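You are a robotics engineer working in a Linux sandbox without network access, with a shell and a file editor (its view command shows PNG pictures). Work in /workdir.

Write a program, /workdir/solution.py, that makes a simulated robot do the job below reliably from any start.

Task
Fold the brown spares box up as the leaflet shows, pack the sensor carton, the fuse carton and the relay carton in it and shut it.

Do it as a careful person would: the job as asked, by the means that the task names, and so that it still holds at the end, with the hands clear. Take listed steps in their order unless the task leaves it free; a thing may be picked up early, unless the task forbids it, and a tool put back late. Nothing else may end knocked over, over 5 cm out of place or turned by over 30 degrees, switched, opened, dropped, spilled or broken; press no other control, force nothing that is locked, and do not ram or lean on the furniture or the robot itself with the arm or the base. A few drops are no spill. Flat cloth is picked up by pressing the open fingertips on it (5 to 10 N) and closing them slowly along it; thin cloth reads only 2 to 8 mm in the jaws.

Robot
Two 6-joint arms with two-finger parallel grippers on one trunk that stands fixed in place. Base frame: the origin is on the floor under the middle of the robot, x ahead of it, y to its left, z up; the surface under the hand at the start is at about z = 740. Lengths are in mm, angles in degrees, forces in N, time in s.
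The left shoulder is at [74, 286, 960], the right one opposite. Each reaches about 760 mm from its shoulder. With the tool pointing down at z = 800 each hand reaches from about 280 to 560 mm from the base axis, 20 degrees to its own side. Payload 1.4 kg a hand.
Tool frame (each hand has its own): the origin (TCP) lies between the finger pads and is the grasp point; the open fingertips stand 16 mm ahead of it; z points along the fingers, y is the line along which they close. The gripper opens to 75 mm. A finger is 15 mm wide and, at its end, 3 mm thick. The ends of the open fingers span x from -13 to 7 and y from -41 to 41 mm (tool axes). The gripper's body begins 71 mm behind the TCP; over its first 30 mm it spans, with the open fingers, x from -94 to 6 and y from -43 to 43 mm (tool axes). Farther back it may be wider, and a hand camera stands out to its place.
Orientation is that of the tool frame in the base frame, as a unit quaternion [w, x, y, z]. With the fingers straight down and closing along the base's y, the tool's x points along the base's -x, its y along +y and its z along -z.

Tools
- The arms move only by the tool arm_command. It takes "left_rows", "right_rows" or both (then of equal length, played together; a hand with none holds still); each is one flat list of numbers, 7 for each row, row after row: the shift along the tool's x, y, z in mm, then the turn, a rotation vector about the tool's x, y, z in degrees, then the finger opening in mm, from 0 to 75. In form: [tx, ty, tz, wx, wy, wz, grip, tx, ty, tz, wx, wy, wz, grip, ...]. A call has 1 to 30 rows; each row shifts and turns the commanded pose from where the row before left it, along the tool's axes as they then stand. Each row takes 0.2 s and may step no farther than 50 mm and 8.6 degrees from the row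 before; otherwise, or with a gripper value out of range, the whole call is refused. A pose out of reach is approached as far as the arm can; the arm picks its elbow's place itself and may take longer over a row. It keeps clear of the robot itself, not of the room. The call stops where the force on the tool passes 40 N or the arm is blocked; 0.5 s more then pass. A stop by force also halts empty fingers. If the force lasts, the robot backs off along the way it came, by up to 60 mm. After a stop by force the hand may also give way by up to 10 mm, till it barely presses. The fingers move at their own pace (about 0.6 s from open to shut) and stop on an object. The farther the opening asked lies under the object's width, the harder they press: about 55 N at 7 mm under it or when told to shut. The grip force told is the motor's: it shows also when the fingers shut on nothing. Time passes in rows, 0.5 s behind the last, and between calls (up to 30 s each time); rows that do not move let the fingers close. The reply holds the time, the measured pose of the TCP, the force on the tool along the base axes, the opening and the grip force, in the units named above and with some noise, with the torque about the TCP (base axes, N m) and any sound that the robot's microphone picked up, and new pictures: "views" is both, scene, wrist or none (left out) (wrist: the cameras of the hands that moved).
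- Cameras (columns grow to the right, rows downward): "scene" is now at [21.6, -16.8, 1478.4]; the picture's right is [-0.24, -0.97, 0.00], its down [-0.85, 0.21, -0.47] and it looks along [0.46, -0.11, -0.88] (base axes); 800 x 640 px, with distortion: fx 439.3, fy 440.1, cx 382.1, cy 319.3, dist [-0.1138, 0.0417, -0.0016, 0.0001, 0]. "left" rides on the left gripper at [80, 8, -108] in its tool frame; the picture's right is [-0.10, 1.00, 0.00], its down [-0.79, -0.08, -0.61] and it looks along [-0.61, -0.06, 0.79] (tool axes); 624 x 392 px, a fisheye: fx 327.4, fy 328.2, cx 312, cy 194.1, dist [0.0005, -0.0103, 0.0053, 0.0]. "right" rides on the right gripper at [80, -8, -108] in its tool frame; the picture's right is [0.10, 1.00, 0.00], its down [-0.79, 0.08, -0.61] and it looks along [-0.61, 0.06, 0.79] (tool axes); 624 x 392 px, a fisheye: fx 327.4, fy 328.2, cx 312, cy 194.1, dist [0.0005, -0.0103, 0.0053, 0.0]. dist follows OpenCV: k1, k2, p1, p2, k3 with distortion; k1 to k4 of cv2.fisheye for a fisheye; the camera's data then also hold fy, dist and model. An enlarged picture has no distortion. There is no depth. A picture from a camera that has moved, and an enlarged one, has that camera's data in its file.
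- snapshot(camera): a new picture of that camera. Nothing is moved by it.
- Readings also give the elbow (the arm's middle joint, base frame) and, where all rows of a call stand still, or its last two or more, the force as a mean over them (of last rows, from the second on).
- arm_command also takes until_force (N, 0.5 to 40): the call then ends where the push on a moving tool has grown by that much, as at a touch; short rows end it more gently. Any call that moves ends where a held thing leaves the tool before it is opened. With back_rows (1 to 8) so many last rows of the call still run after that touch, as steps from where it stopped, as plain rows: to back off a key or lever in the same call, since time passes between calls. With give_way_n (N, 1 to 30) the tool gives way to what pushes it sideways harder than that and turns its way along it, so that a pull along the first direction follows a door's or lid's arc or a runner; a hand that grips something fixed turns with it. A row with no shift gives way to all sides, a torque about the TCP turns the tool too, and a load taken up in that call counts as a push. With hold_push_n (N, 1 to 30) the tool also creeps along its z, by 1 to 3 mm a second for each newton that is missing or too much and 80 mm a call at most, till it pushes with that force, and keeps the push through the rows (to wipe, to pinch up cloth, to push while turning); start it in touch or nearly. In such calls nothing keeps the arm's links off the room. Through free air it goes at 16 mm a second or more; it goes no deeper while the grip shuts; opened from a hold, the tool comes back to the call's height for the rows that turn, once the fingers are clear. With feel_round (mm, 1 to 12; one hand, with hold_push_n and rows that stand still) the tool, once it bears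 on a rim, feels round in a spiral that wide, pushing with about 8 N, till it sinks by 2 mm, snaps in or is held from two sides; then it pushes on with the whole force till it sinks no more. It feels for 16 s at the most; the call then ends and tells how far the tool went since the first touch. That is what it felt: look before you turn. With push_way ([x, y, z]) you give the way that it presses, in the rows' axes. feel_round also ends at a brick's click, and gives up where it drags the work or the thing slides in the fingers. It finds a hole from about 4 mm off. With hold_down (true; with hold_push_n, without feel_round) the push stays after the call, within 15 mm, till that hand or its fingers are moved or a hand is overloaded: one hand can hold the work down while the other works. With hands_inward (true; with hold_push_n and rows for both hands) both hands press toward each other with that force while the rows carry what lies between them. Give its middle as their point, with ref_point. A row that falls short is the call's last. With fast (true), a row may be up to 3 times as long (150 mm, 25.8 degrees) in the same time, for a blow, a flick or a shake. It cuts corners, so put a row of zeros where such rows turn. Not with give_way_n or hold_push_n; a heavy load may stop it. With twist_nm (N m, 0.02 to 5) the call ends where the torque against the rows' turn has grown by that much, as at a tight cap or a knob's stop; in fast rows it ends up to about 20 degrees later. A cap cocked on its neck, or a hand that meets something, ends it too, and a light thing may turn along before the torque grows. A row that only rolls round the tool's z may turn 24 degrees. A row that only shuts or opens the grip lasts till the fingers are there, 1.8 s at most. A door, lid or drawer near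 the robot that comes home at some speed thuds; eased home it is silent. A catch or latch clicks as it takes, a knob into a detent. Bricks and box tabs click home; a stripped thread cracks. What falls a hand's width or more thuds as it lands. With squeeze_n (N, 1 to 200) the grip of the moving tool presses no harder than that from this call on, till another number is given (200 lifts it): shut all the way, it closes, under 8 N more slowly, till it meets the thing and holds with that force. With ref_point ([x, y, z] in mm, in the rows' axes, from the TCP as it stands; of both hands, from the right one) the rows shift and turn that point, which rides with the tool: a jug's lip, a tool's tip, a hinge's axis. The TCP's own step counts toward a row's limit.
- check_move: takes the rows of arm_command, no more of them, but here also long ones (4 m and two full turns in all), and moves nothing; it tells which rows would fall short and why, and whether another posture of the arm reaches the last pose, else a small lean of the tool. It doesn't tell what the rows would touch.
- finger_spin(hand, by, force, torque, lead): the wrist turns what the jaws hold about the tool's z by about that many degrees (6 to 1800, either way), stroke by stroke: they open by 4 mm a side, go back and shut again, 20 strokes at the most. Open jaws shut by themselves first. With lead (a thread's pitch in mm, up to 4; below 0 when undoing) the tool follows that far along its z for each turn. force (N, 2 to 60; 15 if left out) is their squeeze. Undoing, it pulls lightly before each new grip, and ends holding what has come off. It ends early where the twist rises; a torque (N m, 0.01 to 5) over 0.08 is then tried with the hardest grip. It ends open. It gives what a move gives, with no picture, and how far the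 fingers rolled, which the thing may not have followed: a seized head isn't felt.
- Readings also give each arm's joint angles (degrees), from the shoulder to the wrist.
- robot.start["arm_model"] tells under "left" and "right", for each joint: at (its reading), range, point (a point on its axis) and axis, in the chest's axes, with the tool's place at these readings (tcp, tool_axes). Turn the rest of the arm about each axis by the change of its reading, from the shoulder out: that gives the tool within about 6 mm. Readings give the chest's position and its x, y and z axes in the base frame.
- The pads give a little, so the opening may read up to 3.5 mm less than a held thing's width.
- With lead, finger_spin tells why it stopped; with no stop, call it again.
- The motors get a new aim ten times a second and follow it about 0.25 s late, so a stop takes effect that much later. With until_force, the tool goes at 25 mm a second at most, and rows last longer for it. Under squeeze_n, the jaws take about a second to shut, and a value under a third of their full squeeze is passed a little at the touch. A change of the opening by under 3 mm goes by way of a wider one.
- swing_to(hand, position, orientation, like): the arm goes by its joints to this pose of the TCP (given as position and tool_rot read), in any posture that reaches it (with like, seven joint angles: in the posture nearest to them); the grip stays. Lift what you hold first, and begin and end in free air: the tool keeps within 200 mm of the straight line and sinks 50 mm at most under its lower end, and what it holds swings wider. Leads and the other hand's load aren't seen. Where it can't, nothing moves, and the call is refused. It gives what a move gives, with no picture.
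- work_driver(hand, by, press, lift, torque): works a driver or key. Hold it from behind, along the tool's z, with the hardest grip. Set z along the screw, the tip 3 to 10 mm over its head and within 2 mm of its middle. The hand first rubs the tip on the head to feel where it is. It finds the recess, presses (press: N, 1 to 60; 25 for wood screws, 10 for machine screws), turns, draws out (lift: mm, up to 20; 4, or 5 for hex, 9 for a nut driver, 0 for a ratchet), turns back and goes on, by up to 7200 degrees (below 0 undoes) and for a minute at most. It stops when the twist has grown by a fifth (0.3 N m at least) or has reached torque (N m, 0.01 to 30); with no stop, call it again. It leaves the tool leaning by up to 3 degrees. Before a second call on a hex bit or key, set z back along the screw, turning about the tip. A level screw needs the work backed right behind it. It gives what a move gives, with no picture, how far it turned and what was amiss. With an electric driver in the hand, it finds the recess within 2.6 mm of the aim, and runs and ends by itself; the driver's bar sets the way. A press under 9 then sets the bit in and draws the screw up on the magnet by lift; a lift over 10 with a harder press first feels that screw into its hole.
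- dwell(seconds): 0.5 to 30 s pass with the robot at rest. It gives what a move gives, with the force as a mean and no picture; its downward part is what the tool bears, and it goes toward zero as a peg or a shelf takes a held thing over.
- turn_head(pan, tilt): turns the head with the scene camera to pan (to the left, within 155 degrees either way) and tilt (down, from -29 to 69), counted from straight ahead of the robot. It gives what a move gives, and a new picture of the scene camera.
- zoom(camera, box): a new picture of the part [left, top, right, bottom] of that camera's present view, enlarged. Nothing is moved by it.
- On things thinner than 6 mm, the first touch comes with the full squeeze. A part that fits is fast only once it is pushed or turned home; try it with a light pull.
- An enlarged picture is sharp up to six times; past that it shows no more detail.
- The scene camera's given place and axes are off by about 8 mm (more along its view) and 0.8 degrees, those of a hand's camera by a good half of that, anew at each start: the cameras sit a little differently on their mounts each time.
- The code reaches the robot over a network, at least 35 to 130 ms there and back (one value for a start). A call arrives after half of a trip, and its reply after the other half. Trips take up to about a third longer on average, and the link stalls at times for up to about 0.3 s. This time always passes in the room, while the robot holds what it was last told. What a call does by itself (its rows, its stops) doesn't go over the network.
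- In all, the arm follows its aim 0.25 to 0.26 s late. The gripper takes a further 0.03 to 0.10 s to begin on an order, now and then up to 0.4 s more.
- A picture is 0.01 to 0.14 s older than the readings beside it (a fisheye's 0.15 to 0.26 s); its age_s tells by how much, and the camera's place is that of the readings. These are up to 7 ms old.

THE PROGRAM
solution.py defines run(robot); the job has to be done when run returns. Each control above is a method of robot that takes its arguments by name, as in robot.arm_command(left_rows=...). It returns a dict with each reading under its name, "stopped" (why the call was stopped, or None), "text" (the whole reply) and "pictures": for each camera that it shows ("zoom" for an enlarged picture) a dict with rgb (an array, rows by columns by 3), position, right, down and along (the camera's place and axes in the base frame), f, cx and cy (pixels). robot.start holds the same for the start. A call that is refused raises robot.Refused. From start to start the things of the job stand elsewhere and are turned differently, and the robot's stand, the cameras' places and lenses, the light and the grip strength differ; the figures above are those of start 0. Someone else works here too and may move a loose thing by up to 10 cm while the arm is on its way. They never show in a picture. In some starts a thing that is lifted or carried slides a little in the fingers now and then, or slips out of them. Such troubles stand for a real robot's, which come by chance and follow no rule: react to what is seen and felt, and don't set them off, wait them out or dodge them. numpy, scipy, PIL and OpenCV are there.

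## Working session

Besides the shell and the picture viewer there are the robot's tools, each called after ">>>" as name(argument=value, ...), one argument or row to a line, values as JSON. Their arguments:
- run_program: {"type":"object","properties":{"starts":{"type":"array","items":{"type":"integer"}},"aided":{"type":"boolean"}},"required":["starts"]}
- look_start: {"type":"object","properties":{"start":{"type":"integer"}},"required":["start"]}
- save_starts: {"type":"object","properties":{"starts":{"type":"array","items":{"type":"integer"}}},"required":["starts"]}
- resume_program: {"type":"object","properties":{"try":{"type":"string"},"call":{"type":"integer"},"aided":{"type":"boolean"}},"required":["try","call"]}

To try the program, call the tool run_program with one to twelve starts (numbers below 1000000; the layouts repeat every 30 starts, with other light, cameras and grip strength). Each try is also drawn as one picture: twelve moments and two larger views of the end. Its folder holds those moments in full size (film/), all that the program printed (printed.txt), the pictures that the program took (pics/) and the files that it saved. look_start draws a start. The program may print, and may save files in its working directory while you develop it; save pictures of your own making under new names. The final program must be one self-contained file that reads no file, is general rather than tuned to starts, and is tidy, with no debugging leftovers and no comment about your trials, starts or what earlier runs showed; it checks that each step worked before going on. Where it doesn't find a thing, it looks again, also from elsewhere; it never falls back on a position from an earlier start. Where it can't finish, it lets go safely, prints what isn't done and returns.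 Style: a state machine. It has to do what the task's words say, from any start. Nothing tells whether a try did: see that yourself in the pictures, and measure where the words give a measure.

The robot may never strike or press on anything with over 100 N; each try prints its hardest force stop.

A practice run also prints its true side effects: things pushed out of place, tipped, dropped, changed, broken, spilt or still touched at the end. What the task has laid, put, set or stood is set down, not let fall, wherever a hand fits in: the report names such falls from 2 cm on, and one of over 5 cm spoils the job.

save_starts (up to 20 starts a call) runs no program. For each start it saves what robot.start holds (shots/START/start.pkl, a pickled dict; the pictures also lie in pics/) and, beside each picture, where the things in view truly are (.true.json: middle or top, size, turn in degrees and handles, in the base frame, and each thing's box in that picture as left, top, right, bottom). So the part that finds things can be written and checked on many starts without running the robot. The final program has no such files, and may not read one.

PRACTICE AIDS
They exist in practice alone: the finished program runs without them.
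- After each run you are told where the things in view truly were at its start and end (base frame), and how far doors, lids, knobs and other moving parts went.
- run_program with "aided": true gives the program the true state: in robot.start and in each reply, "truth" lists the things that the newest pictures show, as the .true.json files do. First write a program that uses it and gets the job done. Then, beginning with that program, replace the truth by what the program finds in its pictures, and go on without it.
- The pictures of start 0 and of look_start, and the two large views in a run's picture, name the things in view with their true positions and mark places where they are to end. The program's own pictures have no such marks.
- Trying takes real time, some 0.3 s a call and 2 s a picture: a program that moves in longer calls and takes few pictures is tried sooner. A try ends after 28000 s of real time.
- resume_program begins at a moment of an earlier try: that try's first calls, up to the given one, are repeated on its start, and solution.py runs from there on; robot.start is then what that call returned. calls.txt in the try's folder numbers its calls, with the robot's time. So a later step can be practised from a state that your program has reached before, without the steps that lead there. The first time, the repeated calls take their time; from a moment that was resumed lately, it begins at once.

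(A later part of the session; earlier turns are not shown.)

```bash
cd /workdir && cat p4.py
```

```text
# --------------------------------------------------------------- the scene

ROBOT_FRAME = on_table((0, 0, 0))
LOOKOUTS = ((345, 240, 200), (200, 300, 230))
SOLID_HEIGHT = 40.0


def distances(mask):
    """For each cell of the plan, how far off the nearest cell of the mask is."""
    return CELL * cv2.distanceTransform(np.uint8(mask == 0), cv2.DIST_L2, 5)


def least(layer, points):
    """The smallest value that a layer of the plan has under these points."""
    return sample(layer, cells(np.reshape(points, (-1, 3)))).min()


def carton_solid(name, place):
    return apply(on_table(place), carton_corners(name))


class Scene:
    """What is known of the table and the things on it, and the looks that tell it."""

    def __init__(self, robot, hands):
        self.robot, self.hands = robot, hands
        self.head_fix = np.eye(4)
        self.box, self.cartons = Box.flat(), {}
        self.overview = self.view = None
        self.table = self.obstacles = self.front = None
        self.folding_spot = self.wing_spot = None

    def head_view(self, picture):
        return View(picture, self.head_fix @ camera_frame(picture))

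    def hand_view(self, side):
        arm, reply = self.hands.arms[side], self.hands.reply
        return View(reply['pictures'][arm.name], arm.true_pose(reply) @ arm.mount)

    def wide_view(self):
        return self.head_view(self.robot.snapshot(camera='scene')['pictures']['scene'])

    def close_view(self, box):
        half = np.array([152, 122])
        middle = self.overview.project(apply(box.frame, (0, 50, 0)))
        middle = np.clip(middle, half, self.overview.evidence.shape[::-1] - half)
        corners = np.r_[middle - half, middle + half].astype(int).tolist()
        return self.head_view(self.robot.zoom(camera='scene', box=corners)['pictures']['zoom'])

    def stand_back(self, lookout=LOOKOUTS[0], **options):
        self.hands.both([Way(lookout, pointing(90), 75), STILL], ROBOT_FRAME, **options)

    def stand_by(self, box):
        """Bring the hands to where they hide nothing of the box, and above all of it."""
        corners = apply(np.linalg.inv(ROBOT_FRAME), np.vstack(box.solids() + self.box.moved(box.place).solids()))
        ahead, height = np.clip(box['x'] - 20, 330, 390), max(110, corners[:, 2].max() + 40)
        self.hands.follow({side: [mirror(Way(
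            (np.clip((side * corners[:, 0]).max() + 70, 130, 380), ahead, height),
            pointing(90, 25, 180), None), side)] for side in SIDES}, ROBOT_FRAME)

    def survey(self, attempt):
        """Find the blank, the table, the cartons and whatever else stands there."""
        self.stand_back(LOOKOUTS[attempt % len(LOOKOUTS)])
        picture = self.robot.turn_head(pan=0, tilt=61 - 3 * attempt)['pictures']['scene']
        self.overview = self.view = self.head_view(picture)
        self.box = self.view.search_box(self.box)
        if self.view.agreement(self.box) < 0.6:
            raise Trouble('the blank is not in view')
        self.calibrate([self.robot.start])
        seen, self.table = self.view.table_top()
        self.front = PLAN[self.table & (np.abs(PLAN[..., 1]) < 50), 0].min()
        self.find_cartons(CARTONS, self.view)
        things = self.box.solids() + [carton_solid(*item) for item in self.cartons.items()]
        free = np.uint8(seen) | cv2.dilate(self.view.shadow(things), disc(9))
        free = cv2.morphologyEx(free, cv2.MORPH_CLOSE, disc(11))
        self.obstacles = (free == 0) & (PLAN[..., 0] > np.maximum(430, 1.15 * np.abs(PLAN[..., 1])))
        self.folding_spot = self.clear_spot(408, 398, 112, [(300, 110), (215, 160), (150, 290)])
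        self.wing_spot = self.clear_spot(325, 295, 35, [(310, 280)])

    def calibrate(self, replies):
        """Bring the head camera and both arms into accord over the flat blank.
        Returns how many of its pictures the less successful hand could use."""
        view, arms, to_box = self.view, self.hands.arms.values(), np.linalg.inv(self.box.frame)
        result = view.align(lambda values: to_box @ view.camera @ twist(values), HEAD_SPREAD, (5, 3))
        if not result:
            raise Trouble("the blank's outline is not clear")
        for arm in arms:
            calibrate_mount(arm, [reply['pictures'][arm.name] for reply in [self.robot.start, *replies]])
        matched = min([calibrate_arm(arm, self.box, replies) for arm in arms])
        shift = (ARM_SAG[6:] - np.mean([arm.base_error for arm in arms], 0)) * [1, 1, 0]
        for arm in arms:
            arm.base_error = arm.base_error + shift
            arm.settle(self.hands.reply)
        self.box = self.box.moved(self.box.place + shift)
        view.camera = frame(origin=shift) @ view.camera @ twist(result[0])
        self.head_fix = view.camera @ np.linalg.inv(camera_frame(view.lens))
        return matched

    def look(self, hinges=None, expected=None):
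        """Measure the box's place and the given hinges. It is either as
        expected, or as it was, or else it is searched for."""
        guesses = [expected, self.box] if expected else [self.box]
        self.stand_by(guesses[0])
        if self.measure(guesses, hinges):
            return
        self.stand_back()
        view = self.wide_view()
        if not self.measure([view.search_box(guess) for guess in guesses], hinges):
            raise Trouble('the box does not look as it should')

    def measure(self, guesses, hinges):
        self.view = self.close_view(guesses[0])
        box = max((self.view.fit_box(guess, hinges) for guess in guesses),
                  key=lambda fitted: self.view.card_score(fitted.solids()))
        if self.view.agreement(box) < 0.86:
            return False
        self.box = box
        return True

    def is_tilted(self, side):
        """Whether the blank is raised on this side, over the other side's crease."""
        view = self.close_view(self.box)
        scores = {angle: view.card_score(self.box.changed({('side', -side): angle}).solids(
            about(-side * HALF_WIDTH * X, -side * Y, angle))) for angle in range(0, 50, 5)}
        return max(scores, key=scores.get) >= 30

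    def viewpoints(self, first):
        yield first or self.wide_view()
        for lookout in LOOKOUTS:
            self.stand_back(lookout, views='wrist')
            yield self.wide_view()
            yield from map(self.hand_view, SIDES)

    def find_cartons(self, names, first=None):
        missing = set(names)
        for view in self.viewpoints(first):
            for name in sorted(missing):
                place = view.find_carton(name, self.table)
                if place is not None:
                    self.cartons[name] = place
                    missing.remove(name)
            if not missing:
                return
        raise Trouble(f'the {" and the ".join(sorted(missing))} carton cannot be found')

    def room(self, solids=()):
        """For each cell of the plan, the distance to the obstacles and these solids."""
        return distances(self.obstacles | paint(PLAN.shape[:2], map(cells, solids)))

    def clear_spot(self, wish, nearest, margin, zones):
        """A place for the box, `wish` ahead of the robot if it can be and `margin` behind
        the table's edge, where the zones (their reach to the left and ahead) are free."""
        wish, nearest = np.maximum((wish, nearest), self.front + margin)

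        def cost(spot):
            ahead, left, _ = (PLAN[self.obstacles] - spot).T
            depth = max(np.min([wide - left, far - ahead, left + 150], 0).max(initial=0)
                        for wide, far in zones)
            return 3 * depth + np.hypot(spot[0] - wish, spot[1])

        return min((np.array([x, y, 0]) for x in np.linspace(nearest, wish, 6)
                    for y in range(-80, 1, 10)), key=cost)

    def is_packed(self, name):
        """Whether the last look shows the carton lying on the floor of the box."""
        inside = paint(PLAN.shape[:2], [cells(self.box.solids()[0])])
        place = self.view.find_carton(name, inside, CARD)
        if place is None:
            return False
        corners = apply(np.linalg.inv(self.box.frame), carton_solid(name, place))
        return bool((np.abs(corners[:, :2]) < [HALF_WIDTH + 2, HALF_DEPTH - 3]).all())


# -------------------------------------------------------- moving the cartons

SLOTS = {'sensor': -57, 'fuse': 2, 'relay': 59}
LANE, HOVER = 305.0, 40.0


def in_the_way(scene, solid):
    """Whether a carton lies in the lane that the box and the hands need, or
    too near the robot to be packed from there."""
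    right = min(scene.folding_spot[1] + 25, scene.wing_spot[1] + 25, 0) - LANE
    return (solid[:, 1].max() > right and solid[:, 1].min() < LANE - 20) or solid[:, 0].mean() < 295


def parking_place(scene, name):
    """A free place on the table for a carton, beside the lane."""
    others = [carton_solid(*item) for item in scene.cartons.items() if item[0] != name]
    room, edge, fixtures = scene.room(others + scene.box.solids()), distances(~scene.table), scene.room()
    side = np.sign(scene.cartons[name][1])
    offset = next(y for y in range(300, 500, 5)
                  if not in_the_way(scene, carton_solid(name, (400, side * (y - 22), 0))))

    def cost(place):
        solid = carton_solid(name, place)
        lacks = (20 - least(edge, solid), 45 - least(room, solid), 100 - least(fixtures, solid))
        return np.maximum(lacks, 0) @ [30, 20, 5] + abs(place[0] - 360) + 2 * abs(place[1])

    return min(((x, side * (offset + y), 0) for x in range(340, 521, 10) for y in range(0, 91, 15)), key=cost)


def choose_grasp(scene, arm, place):
    """The carton's frame and the tool's axes in it for the handiest grasp, if there is one."""
    room, options = scene.room(), []
    for yaw in (place[2], place[2] + 180):
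        work = on_table((*place[:2], yaw))
        for lean in range(-25, 31, 5):
            tip, axes, *_ = carried(Way(5 * Z, pointing(90, lean)), work)
            if all(arm.nearest_joints(tip - margin * X, axes, 4) is not None for margin in (0, 2 * BODY_SLACK)):
                crowding = max(0, 30 - least(room, apply(frame(axes, tip), HAND_CORNERS)))
                outward = abs(wrap(yaw + 20 * np.sign(arm.shoulder[1])))
                askew = arm.joints_for(tip, axes) is None
                options.append((abs(lean - 10) + outward / 4 + crowding + 12 * askew, work, pointing(90, lean)))
    return min(options, key=lambda option: option[0])[1:] if options else None


def reaching(place, side):
    """Tool axes that suit a carton too far off or too near to be grasped."""
    return pointing(0, 30) if place[0] > 400 else pointing(80 * side, 24, 180)


def hover(hands, scene, name, side):
    """Bring the open hand close over a carton, guided by the hand's camera."""
    arm, heights = hands.arms[side], (95, 75, 65)
    for _ in range(6):
        place = scene.cartons[name]
        beside = frame(origin=(max(place[0] - 35, 235), place[1], TABLE))
        work, axes = choose_grasp(scene, arm, place) or (beside, reaching(place, side))
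        hands.follow({side: [Way(z * Z, axes, 75) for z in heights] + [STILL] * 3}, work, views='wrist')
        near = np.linalg.norm(PLAN[..., :2] - place[:2], axis=-1) < 170
        found = scene.hand_view(side).find_carton(name, near & scene.table)
        if found is None:
            raise Trouble(f'the {name} carton is not under the hand')
        scene.cartons[name] = found
        across, along, _ = np.abs(apply(np.linalg.inv(on_table(place)), (*found[:2], TABLE)))
        if heights[-1] == HOVER and across < 7 and along < 14 and abs(wrap(found[2] - place[2], 180)) < 10:
            return
        heights = (58, 48, HOVER)
    raise Trouble(f'the {name} carton does not keep its place')


def drag_carton(hands, scene, name, side):
    """Press a fingertip on a carton that cannot be grasped, and draw it to where it can."""
    x, y, _ = scene.cartons[name]
    start = np.array([max(x, 218), y, TABLE + CARTONS[name][2]])
    way = (np.array([400, -330 * side, 0]) - start) * [1, 1, 0]
    way /= np.linalg.norm(way)
    start, axes = start - 4 * way, reaching(start, side)
    hands.follow({side: [Way(start + 25 * Z, axes), STILL, STILL] + press(start, axes, 6, 20)})
    hands.follow({side: [Way(start + by * way, axes, 0, 2.5 * way - 6 * Z) for by in span(0, 130, 8)]
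                  + lift_off(start + 130 * way, axes, 60)})


def move_carton(hands, scene, name, goal, height):
    """Carry a carton to the place `goal`, passing just before it at this height."""
    side = LEFT if scene.cartons[name][1] > 0 else RIGHT
    arm, width = hands.arms[side], CARTONS[name][0]
    hover(hands, scene, name, side)
    grasp = choose_grasp(scene, arm, scene.cartons[name])
    if grasp is None:
        drag_carton(hands, scene, name, side)
        return
    work, axes = grasp
    tight, loose = width - 6, width + 10
    hands.follow({side: [Way(z * Z, axes, 75) for z in span(HOVER, -1, 6)] + [STILL]
                  + [Way(-Z, axes, grip) for grip in span(75, tight, 9)] + [STILL] * 2}, work)
    if hands.squeeze(side) < HOLDING:
        raise Trouble(f'the fingers missed the {name} carton')
    hands.laden = side
    hands.follow({side: [Way(z * Z, axes, tight) for z in (15, SOLID_HEIGHT)]}, work)
    gate = np.clip(apply(np.linalg.inv(on_table(goal)), arm.way.tip), -190, 190) * X
    hands.follow({side: [Way(gate + height * Z, axes, tight), Way(height * Z, axes, tight), STILL]
                  + [Way(z * Z, axes, tight) for z in span(height, -2, 9)] + [STILL]}, on_table(goal))
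    hands.laden = None
    hands.follow({side: [Way(-2 * Z, axes, loose), STILL, STILL]
                  + [Way(z * Z, axes, loose) for z in (12, 30, 90)]}, on_table(goal))
```

```bash
cd /workdir && cat p5.py
```

```text
# ------------------------------------------------------------ folding moves
# Each is written for the right hand leading, in the box frame unless it says otherwise.

HOLDER = pointing(90, 28, 0)
BACKSTOP = pointing(90, 20, 180)
BLANK_MIDDLE = 58 * Y
ROLLED = {'front': 90, 'top': 90, 'inner': 90,
          **{key: 90 for side in SIDES for key in (('side', side), ('ear', side, FRONT))}}


def press(point, axes, force, top):
    """Come down on a point from `top` above it and press on it."""
    return ([Way(point + z * Z, axes) for z in (top, 14, 8, 3, 0)]
            + [Way(point, axes, 0, -push * Z) for push in (min(4, force), force)])


def lift_off(point, axes, top):
    return [Way(point, axes), Way(point + top * Z, axes)]


def pinch(point, axes, shut=0):
    """Come down astride a wall and grip it."""
    return ([Way(point + z * Z, axes, 40) for z in (70, 25, 0)]
            + [STILL, Way(point, axes, 20), Way(point, axes, shut), STILL])


def unpinch(point, axes, shut=0, top=70):
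    return [Way(point, axes, shut), STILL, Way(point, axes, shut + 30), STILL,
            Way(point + top * Z, axes, shut + 30)]


def through(keys, steps):
    """Rows of numbers that run through the keys, changing by less than `steps` each."""
    keys = np.array(keys, float)
    return [row for start, end in zip(keys, keys[1:])
            for row in np.linspace(start, end, int(np.abs((end - start) / steps).max()) + 2)[1:]]


def plan_slide(scene, goal):
    """The blank's frames on a way to `goal` that keeps clear of other things,
    as far as one stroke of the hands can turn it."""
    start, angle = scene.box.place, wrap(goal[2] - scene.box['yaw'])
    first, last = (apply(on_table(place), BLANK_MIDDLE) for place in (start, goal))
    room = scene.room([carton_solid(*item) for item in scene.cartons.items()])

    def frames(detour, end=1.0, count=16):
        return [on_table((*(first + (last - first) * part + 4 * part * (1 - part) * detour)[:2],
                          start[2] + angle * part)) @ frame(origin=-BLANK_MIDDLE)
                for part in np.linspace(0, end, count)]

    def cost(detour):
        lacks = [max(0, 25 - least(room, apply(step, EDGE_POINTS)),
                     scene.front + 80 - apply(step, BLANK_MIDDLE)[0]) for step in frames(detour)]
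        return 2 * sum(lacks) + np.linalg.norm(detour)

    detour = min((np.array([x, y, 0]) for x in range(-80, 41, 20) for y in range(-80, 81, 20)), key=cost)
    share = 1 / max(1, abs(angle) / 100)
    length = np.linalg.norm(last - first) + 3 * np.linalg.norm(detour)
    return frames(detour, share, 3 + int(share * max(length / 12, abs(angle) / 5))), angle * share


def slide_blank(hands, scene, goal):
    """Drag the flat blank toward `goal` with a fingertip of each hand; returns where to."""
    steps, angle = plan_slide(scene, goal)
    along = np.clip(apply(np.linalg.inv(steps[len(steps) // 2]), (420, 0, TABLE))[1], -25, 15)
    across = steps[0][:3, :3].T @ heading(-90 - angle / 2)
    drag = np.interp(abs(angle), [5, 30], [4.5, 6])
    down, slide, up = {}, {}, {}
    for side in SIDES:
        axes = pointing(0, 15, 40 * side)
        track = [apply(step, along * Y + 110 * side * across + CARD * Z) for step in steps]
        ways = [(end - start) / (np.linalg.norm(end - start) + 0.2) for start, end in zip(track, track[1:])]
        down[side] = press(track[0], axes, 9, 70)
        slide[side] = [Way(point + 12 * way, axes, 0, drag * way - 9 * Z) for point, way in zip(track[1:], ways)]
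        up[side] = [Way(track[-1], axes, 0, -9 * Z)] + lift_off(track[-1], axes, 60)
    for paths in (down, slide, up):
        hands.follow(paths)
    return (*steps[-1][:2, 3], scene.box['yaw'] + angle)


def view_blank(hands, box, attempt):
    """Pictures of the flat blank from both hands in two working postures."""
    replies = []
    for point, axes in (((136, 88, 40), pointing(85, 14, 135)), ((110, 7, 40), pointing(90, 33, 180))):
        path = [Way(point + (z + 12 * attempt) * Z, axes, 75) for z in (45, 15, 0)]
        hands.both(path + [STILL, STILL], box.frame, views='wrist')
        replies.append(hands.reply)
    return replies


def crease_by_edge(hands, scene, side, grip, lean, force):
    """Hold the other side flat and raise the whole blank by friction on this side's edge."""
    play = hands.player(scene.box.frame, side)
    hold, axes = np.array([-120, 35, CARD]), turn(Y, lean) @ turn(X, 2) @ pointing(90)

    def pad(x, z, inward=0, down=0):
        return touching((x, 35, z), axes, grip, -grip / 2 * Y, (-inward, 0, -down))

    def arc(angle, push=force, radius=237):
        (cos, sin), lift = cos_sin(angle), min(angle / 5, 2)
        return pad(radius * cos - HALF_WIDTH, radius * sin, push * cos + lift * sin, push * sin - lift * cos)

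    play([pad(SIDE_EDGE + 14, z) for z in (40, 15, 8, 3, 0)]
         + [pad(SIDE_EDGE + x, 0, push, 6) for x, push in
            ((13, 0), (9, 1), (4, 2), (0, 3), (-3, 8), (-4, 12), (-4, force))],
         [Way(hold + z * Z, HOLDER) for z in (37, 12, 0)]
         + [Way(hold, HOLDER, 0, (push, 0, -26)) for push in (0, 5)])
    play([pad(SIDE_EDGE - 4, 0, force, down) for down in span(6, 0, 1)]
         + [arc(angle) for angle in [*span(0, 3, 0.5), *span(3, 17, 0.8), *span(17, 42, 1)]])
    raised = scene.is_tilted(side)
    descent = [arc(angle) for angle in span(42, 4, 2)] + [arc(3, 6), arc(3, 0, 250)] if raised else []
    play(descent + [pad(SIDE_EDGE + 10, 60)], [STILL] * (len(descent) - 2) + lift_off(hold, HOLDER, 40))
    return raised


def crease_from_below(hands, scene, side):
    """Hold the other side flat and raise the whole blank with a finger under this side."""
    play = hands.player(scene.box.frame, side)
    hold, axes = np.array([-120, 35, CARD]), pointing(90, 35, 180)

    def arc(angle):
        cos, sin = cos_sin(angle)
        return Way((226 * cos - HALF_WIDTH, 35, 226 * sin), axes)

    play(press((155, 35, 0), axes, 4, 30), press(hold, HOLDER, 20, 30))
    play([Way((x, 35, 0), axes, 0, -4 * Z) for x in span(155, 124, 5)]
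         + [arc(angle) for angle in [0, *span(0, 6, 1), *span(6, 42, 2.5)]])
    raised = scene.is_tilted(side)
    descent = [arc(angle) for angle in span(42, 3, 4)]
    play(descent + [Way((150, 35, 8), axes), Way((160, 35, 40), axes)],
         [STILL] * len(descent) + lift_off(hold, HOLDER, 40))
    return raised


def raise_side(hands, box, side):
    """Slip a finger under a side and bend it so far over that it springs back upright."""
    play = hands.player(box.frame, side)
    hold, flat = np.array([-15, 10, CARD]), pointing(90, 50, 180)

    def arc(angle, inward, onward):
        cos, sin = cos_sin(angle)
        return Way((HALF_WIDTH + 29 * cos + 3 * sin, 10, max(0, 1.5 + 29 * sin - 3 * cos)),
                   pointing(90, np.interp(angle, [20, 100], [50, 33]), 180), 0,
                   (-inward * cos - onward * sin, 0, onward * cos - inward * sin))

    play(press((155, 10, 0), flat, 3, 40), press(hold, HOLDER, 25, 60))
    play([Way((x, 10, 0), flat, 0, -3 * Z) for x in span(155, 132, 4)]
         + [Way((132, 10, 0), flat, 0, (-push, 0, -2)) for push in span(0, 5, 1)]
         + [arc(angle, np.interp(angle, [20, 70], [5, 0]), np.interp(angle, [4, 25], [0, 6]))
            for angle in span(0, 70, 4)])
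    play([arc(angle, 0, np.interp(angle, [90, 160], [7, 20])) for angle in span(70, 160, 6)])
    hands.wait(6)
    play([arc(angle, 0, np.interp(angle, [90, 160], [0, 11])) for angle in span(160, 70, 14)]
         + [Way((130, 10, 70), None)])
    play(helper=lift_off(hold, HOLDER, 70))


def fold_ears(hands, box, side, ends, attempt):
    """Sweep ears inward with a rising fingertip, far enough that they stay square."""
    play = hands.player(box.frame, side)
    hold = np.array([-35, 20, CARD])
    play([Way((135, 60, 80), pointing(85, 14, 135))], press(hold, HOLDER, 22, 70))
    for end in ends:
        axes, spot, top = ((pointing(85, 14, 135), 5 * X, 156) if end == BACK
                           else (pointing(225, 4, 135), -4 * X, 152))

        def arc(angle, z=None):
            (cos, sin), radius = cos_sin(angle), np.interp(angle, [0, 150], [38, 31])
            point = (105 - radius * sin + 5 * cos, end * (68.2 + radius * cos + 5 * sin),
                     z or np.interp(angle, [40, 150], [10, 25]))
            return touching(point, axes, 0, spot)

        start, top = min(box['ear', side, end] - 25, 30), top + 4 * attempt
        play([arc(start, 65), arc(start, 30), arc(start)]
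             + [arc(angle) for angle in span(start, top, 9)] + [STILL] * 8)
        play([arc(angle) for angle in span(top, 60, 18)] + [arc(60, 65)])
    play([Way((130, 0, 90), pointing(120))], lift_off(hold, HOLDER, 70))


def crease_wall(hands, box, end, angle, goal):
    """Hold the front or back wall flat, tip the tray over it by a side, and set it at `goal`."""
    play = hands.player(box.frame)
    wall, axes = np.array([HALF_WIDTH, 9 - 9 * end, 18]), pointing(90, 8 + 16 * end)
    hold, holder = np.array([-15, 94 * end - 3, CARD]), turn(X, 2 + 6 * end) @ pointing(0, 36)

    def tipped(by):
        return carried(Way(wall, axes, 0, -Z * min(by / 4, 5) * (end == BACK)),
                       about(np.array([0, HALF_DEPTH * end, CARD / 2]), -end * X, by))

    play(pinch(wall, axes), press(hold, holder, 24, 70))
    play([tipped(by) for by in span(0, angle, 3)] + [STILL] * 5)
    play(helper=lift_off(hold, holder, 20) + [Way((-70, 110 * end, 40), holder),
                                              Way((-140, 120 * end, 90), pointing(50, 20, 0))])
    play([tipped(by) for by in span(angle, 0, 4)])
    hands.follow({RIGHT: unpinch(wall, axes)}, on_table(goal))


def square_sides(hands, box, attempt):
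    """Nudge both sides inward past upright."""
    axes, inner = pointing(90, 25, 180), 100 - 3 * attempt
    hands.both([Way((128, -25, 75), axes)] + [Way((x, -25, 28), axes) for x in span(130, inner, 5)]
               + [Way((inner, -25, 28), axes, 0, -push * X) for push in span(0, 4, 1)] + [STILL] * 8
               + [Way((125, -25, z), axes) for z in (28, 80)], box.frame)


def behind_inner_wall(front, bend, push, gap=0):
    """A key of the roll: the fingertip bears on an inner wall that is bent over by `bend`."""
    inner = panel_frames({'front': front, 'top': 0.7 * bend, 'inner': 0.3 * bend})['inner']
    cos, sin = cos_sin(front + bend)
    return *apply(inner, (0, -140, -2 - gap))[1:], 48, push * sin, -push * cos


def roll_front(hands, box):
    """Push the front wall up, roll the inner wall over the ears with the opening jaws,
    squeeze the two together, and let go only when the other hand presses on their top."""
    play = hands.player(box.frame)
    hold, holder = np.array([-35, 12, CARD]), pointing(90, 28, 10)
    axes, wall = turn(Y, 18) @ pointing(180, 2, 90), np.array([35, -68, 11])
    front, bend = box['front'], box['top'] + box['inner']

    def path(*keys):
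        return [touching((35, y, z), axes, grip, -grip / 2 * Y, (0, onward, -down))
                for y, z, grip, onward, down in through(keys, 3.5)]

    def begin(*keys):
        first, *rest = path(keys[0], *keys)
        play([first._replace(tip=(*first.tip[:2], 90)), first], press(hold, holder, 22, 70))
        play(rest)

    if bend < 40:
        low, level = np.clip(84 * cos_sin(front)[1] - 19, 3, 18), (-39, 44, 48, 0, 12)
        begin((-166, low, 0, 0, 0), (-140, low + 2, 0, 0, 0), (-128, 28, 0, 2, 0), (-112, 43, 0, 3, 0),
              (-95, 56, 0, 3, 0), (-73, 65, 0, 3, 0))
        sag = np.clip(67 - hands.height(RIGHT), 0, 7)
        play(path((-73, 67 + sag, 0, 3, 0), (-63, 68 + sag, 12, 8, 1), (-54, 66 + sag, 24, 9, 4),
                  (-45, 60 + sag, 36, 7, 8), (-40, 52 + sag, 48, 3, 11), level))
    else:
        level = behind_inner_wall(86, 115, 11)
        begin(behind_inner_wall(front, bend, 0, 16), behind_inner_wall(front, bend, 2),
              behind_inner_wall(max(front, 50), bend + 4, 3), behind_inner_wall(78, bend + 10, 6), level)
    down = (-54, 15, 26, -5, 14)
    for _ in range(3):
        play(path(level, (-41, 36, 48, -2, 12), (-46, 28, 48, -4, 13), (-50, 21, 40, -5, 14), down),
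             [Way(hold, holder, 0, -push * Z) for push in (19, 15)])
        if hands.height(RIGHT) < 20:
            break
        level = (-45, 42, 48, -2, 9)
        play(path(down, (-60, 24, 14, -3, 6), (-56, 38, 30, -1, 2), level))
    else:
        raise Trouble('the inner wall is caught on the ears')
    play(path(down, (-56, 11, 23, -7, 3)))
    for _ in range(4):
        play(path((-56, 11, 23, -7, 3), (-63, 11, 10, -5, 0)) + [Way(wall, axes, 0, -3 * Y)] * 5 + [Way(wall, axes)])
        if hands.opening(RIGHT) < 11:
            break
    top = np.array([-68, -66, WALL_TOP])
    play(helper=lift_off(hold, holder, 70) + press(top, holder, 22, 35))
    play([Way(wall, axes, grip) for grip in (0, 9, 14, 20, 26, 26, 26)] + [Way(wall + 80 * Z, axes, 26)])
    play(helper=lift_off(top, holder, 50))


def seat_tabs(hands, box, attempt):
    """Press on top of the front wall so that its tabs snap into the floor; if
    that has failed, first squeeze the inner wall into line."""
    x = (0, 0, 40, -40)[attempt % 4]
    if attempt:
        wall, axes = np.array([x, -68, 10]), pointing(180, 12)
        hands.follow({RIGHT: pinch(wall, axes) + [STILL] * 4 + unpinch(wall, axes, 6)}, box.frame)
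    point, axes = np.array([x, -66 + 2 * (attempt % 3), WALL_TOP]), pointing(90, 10, 180)
    hands.follow({RIGHT: press(point, axes, 25, 50) + [STILL] * 6 + lift_off(point, axes, 50)}, box.frame)


def bend_lid_tab(play, y, hold_x, pitch, strength):
    """Hold the lid down and bend the tab whose hinge lies at x = 97 up and over."""
    hold, holder = np.array([hold_x, y - 8, CARD]), turn(X, pitch / 2) @ pointing(90, 44, 0)

    def finger(x, z, lean=52, inward=0, up=0):
        axes = turn(X, np.interp(lean, [-25, 30], [pitch, 5])) @ pointing(90, lean, 180)
        return Way((x, y, z), axes, 0, strength * np.array([-inward, 0, up]))

    def path(*keys):
        return [finger(*row) for row in through(keys, [3, 3, 6, 1, 1.5])]

    play([finger(150, 80), finger(150, 20)] + [finger(x, 9) for x in span(150, 112, 8)]
         + [finger(111, z) for z in (6, 3, 0)] + [finger(111, 0, 52, 2, -3)],
         [Way(hold + z * Z, holder) for z in (90, 60)])
    play(helper=[Way(hold + z * Z, holder, 0, -push * Z) for z, push in (
        (42, 0), (33, 0), (25, 0), (19, 2), (13, 5), (7, 8), (3, 11), (0, 14), (0, 18), (0, 22), (0, 28))])
    play(path((111, 0, 52, 2, -3), (113, 7, 52, 5, 4), (111, 15, 50, 8, 5), (106, 17, 42, 10, 3)),
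         [Way(hold, holder, 0, (12 * (strength - 1) * part, 0, -28)) for part in span(0, 1, 0.08)])
    play(path((106, 17, 42, 10, 3), (100, 9, 12, 11, 0)) + [STILL] * 4)
    play([finger(104, 10, 12, 4), finger(135, 15, 12), finger(140, 90, 12)])
    play(helper=[Way(hold + z * Z, holder) for z in (0, 12, 27, 90)] + [Way((-130, y - 60, 100), holder)])


def overfold_tab(hands, play, y, pitch, last, seconds):
    """Stand one finger on the lid and close the other over the raised tab, down to `last`."""
    def jaws(z, grip, lean=-3, inward=0, down=0):
        axes = turn(X, np.interp(lean, [-25, 30], [pitch, 5])) @ pointing(90, lean, 180)
        return touching((51, y, z), axes, grip, grip / 2 * Y, (-inward, 0, -down))

    def closing(grip):
        return jaws(3, grip, np.interp(grip, [26, 34, 42, 52, 68, 75], [-7, -18, -23, -21, -5, -3]),
                    np.interp(grip, [28, 40, 55, 72], [2, 7, 7, 2]), 28)

    play([jaws(z, 75) for z in (95, 50, 40, 30, 22, 16, 11, 7, 3)] + [jaws(3, 75, down=push) for push in (4, 28)])
    play([closing(grip) for grip in span(75, 47, 3.2)])
    play([closing(grip) for grip in span(47, last, 3.2)])
    hands.wait(seconds)
    play([jaws(3, max(last + 4, grip), lean, down=push) for grip, lean, push in ((28, -12, 14), (40, -17, 8), (60, -15, 0))]
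         + [jaws(z, 75, -12) for z in (5, 20, 35, 90)])


def carry_by_side(hands, box, goal):
    """The left hand takes the box by its left side and sets it at `goal`."""
    wall, axes = np.array([-HALF_WIDTH, -15, 18]), turn(X, 8) @ pointing(90)
    hands.follow({LEFT: pinch(wall, axes)}, box.frame)
    hands.follow({LEFT: [Way(wall + 3 * Z, axes)] + unpinch(wall, axes)}, on_table(goal))


def carry_by_front(hands, box, goal):
    """The right hand takes the box by its front wall and slides it to `goal`."""
    wall, axes = np.array([0, -68, 18]), pointing(180, 12)
    hands.follow({RIGHT: [Way(wall + 190 * Z, axes, 40)] + pinch(wall, axes, 2)}, box.frame)
    hands.follow({RIGHT: unpinch(wall, axes, 2, 190)}, on_table(goal))


def sideways(box, shift=0):
    """The box frame turned so that x points toward the lid."""
    return box.frame @ frame(turn(Z, 90), shift * Y)


def lid_point(angle, along, outside, back=None):
    """In the sideways frame, a point by the lid when that has turned by `angle` in all."""
    back = min(angle, 90) if back is None else back
    lid = panel_frames({'back': back, 'lid': angle - back})['lid']
    _, y, z = apply(lid, (0, LID_HINGE + along, CARD / 2 - outside))
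    return np.array([y, 0, z])


def raise_lid(hands, box):
    """Lift the lid from below until the back wall stands against the ears."""
    play = hands.player(sideways(box))
    hold = np.array([-12, -20, CARD])

    def under(angle, push=2.5):
        cos, sin = cos_sin(angle)
        return Way(lid_point(angle, np.interp(angle, [20, 70], [120, 105]), 3),
                   pointing(90, np.interp(angle, [30, 120], [62, 20]), 180), 0,
                   np.array([-sin, 0, cos]) * push * (angle >= 14))

    play([Way(point, under(0).axes) for point in ((290, 0, 90), (285, 0, 22), (260, 0, 18))] + [under(7)],
         press(hold, HOLDER, 24, 80))
    play([under(angle) for angle in span(7, 108, 3)] + [STILL] * 15)
    play([under(angle, 0) for angle in span(108, 50, 8)] + [Way((240, 0, 150), None)])
    play(helper=lift_off(hold, HOLDER, 70))


def lower_lid(hands, box):
    """Hook the gripper's sloping edge behind the lid and bring it down to the front wall."""
    play = hands.player(sideways(box))
    start, backstop = box['back'] + box['lid'], pointing(90, 35, 0)

    def hook(angle, above=0):
        lean = np.interp(angle, [70, 115, 140, 156], [-8, 2, 18, 44])
        cos, sin = cos_sin(min(48 + lean, 180 - angle))
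        part = np.interp(angle, [start, max(118, start + 20)], [0, 1])
        edge = lid_point(angle, LID_LENGTH, 2, box['back'] + (90 - box['back']) * part)
        tip = edge + np.interp(angle, [130, 156], [45, 68]) * np.array([cos, 0, -sin]) + (4, 0, above)
        return Way(tip, pointing(np.interp(angle, [140, 156], [180, 100]), lean, 180), 0,
                   -4 * part * np.array([sin, 0, cos]))

    play([hook(start, 65)], [Way((-100, 0, 70), backstop), Way((-90, 0, 14), backstop)]
         + press((-76, 0, 0), backstop, 18, 14)[2:])
    play([hook(start, above) for above in (30, 10)] + [hook(angle) for angle in span(start, 156, 3)])


def on_lid(angle, along, grip, lean, inward=0, down=2, above=0):
    """The inner fingertip on the lid; the hand leans by `lean` against the lid's normal."""
    point = lid_point(angle, along, 2, 90 - min(inward, 4)) + above * Z
    return touching(point, pointing(90, lean + angle - 180, 0), grip, -grip / 2 * Y, (inward, 0, -down))


def take_lid_over(hands, box, *hold):
    """The left hand comes down on the lid and the right one leaves it."""
    play = hands.player(sideways(box))
    play(helper=[Way((-82, 0, 2), None), Way((-125, 0, 40), None), Way((-120, 0, 135), pointing(90, 10, 0))]
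         + [on_lid(*hold, above=above) for above in span(60, 0, 7)])
    play([Way((45, 0, 85), None), Way((140, -6, 70), BACKSTOP)])


def pinch_flap(hands, box):
    """Bend a flap that has sprung back too far by closing the jaws on its edge and the lid."""
    def play(*keys):
        hands.follow({LEFT: [on_lid(*row) for row in through(keys, [1, 3, 2.5, 5])] + [STILL] * 4}, sideways(box))

    take_lid_over(hands, box, 157, 102, 75, 32)
    play((157, 102, 75, 32), (157, 85, 67, 31), (157, 85, 52, 47), (157, 85, 42, 60))
    play((157, 85, 42, 60), (157, 88, 55, 46), (157, 90, 75, 32), (158, 92, 75, 7))
    hands.follow({LEFT: [on_lid(158, 92, 75, 7, 0, 0, above) for above in span(0, 130, 12)]}, sideways(box))


def tuck_flap(hands, box, attempt):
    """One finger of the left hand holds the lid and the other steers the flap behind
    the front wall, stopping short of the gap, while the right hand backs the box."""
    play = hands.player(sideways(box))
    stop, ready, angle = np.array([70, -6, 0]), (159, 112, 42, 24, 0, 2), 165

    def steer(*keys):
        rows = through(keys, [1, 3, 3, 3, 1.5, 1.5])
        play([Way(stop, BACKSTOP, 0, (-0.5 * row[4], 0, -24)) for row in rows], [on_lid(*row) for row in rows])

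    def tucked(angle):
        return angle, 92, 42, 27, 15 + attempt, 4

    take_lid_over(hands, box, *ready)
    play([Way(stop + (x, 0, z), BACKSTOP) for x, z in ((50, 40), (26, 10), (16, 6), (8, 5), (0, 4), (0, 0))]
         + [Way(stop, BACKSTOP, 0, -24 * Z)])
    steer(ready, (159, 106, 42, 24, 1, 2), tucked(160), tucked(angle))
    for _ in range(4):
        spare = hands.height(LEFT, 21 * Y) - WALL_TOP
        if not 5 < spare < 30:
            break
        steer(tucked(angle), tucked(angle := angle + (spare - 3) / 2.6))
    steer(tucked(angle), (angle, 98, 56, 23, -4, 4), (angle, 98, 66, 18, 0, 3))
    play([Way(stop + (x, 0, z), BACKSTOP) for x, z in ((0, 0), (8, 4), (50, 60))])
    play(helper=[on_lid(angle, 98, 66, 18, 0, 0, above) for above in (0, 10, 30, 60, 150)])


def press_lid_home(hands, box):
    """Push down a lid whose flap is already behind the front wall, until it lies level."""
    def finger(angle, above=0):
        return touching(lid_point(angle, 104, 2) + above * Z, pointing(90, -8, 0), 40, -20 * Y, -Z)

    start, angle = min(box['back'] + box['lid'], 176), 177
    hands.follow({LEFT: [finger(start, above) for above in (60, 20, 8, 0)]}, sideways(box))
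    for _ in range(5):
        hands.follow({LEFT: [finger(step) for step in span(start, angle, 1.5)] + [STILL]}, sideways(box))
        spare = hands.height(LEFT, -20 * Y) - WALL_TOP
        if spare < 0.5:
            break
        start, angle = angle, angle + min(spare + 1, 8) / 1.8
    hands.follow({LEFT: [finger(angle, above) for above in (10, 30, 70)]}, sideways(box))
    return spare < 3
```

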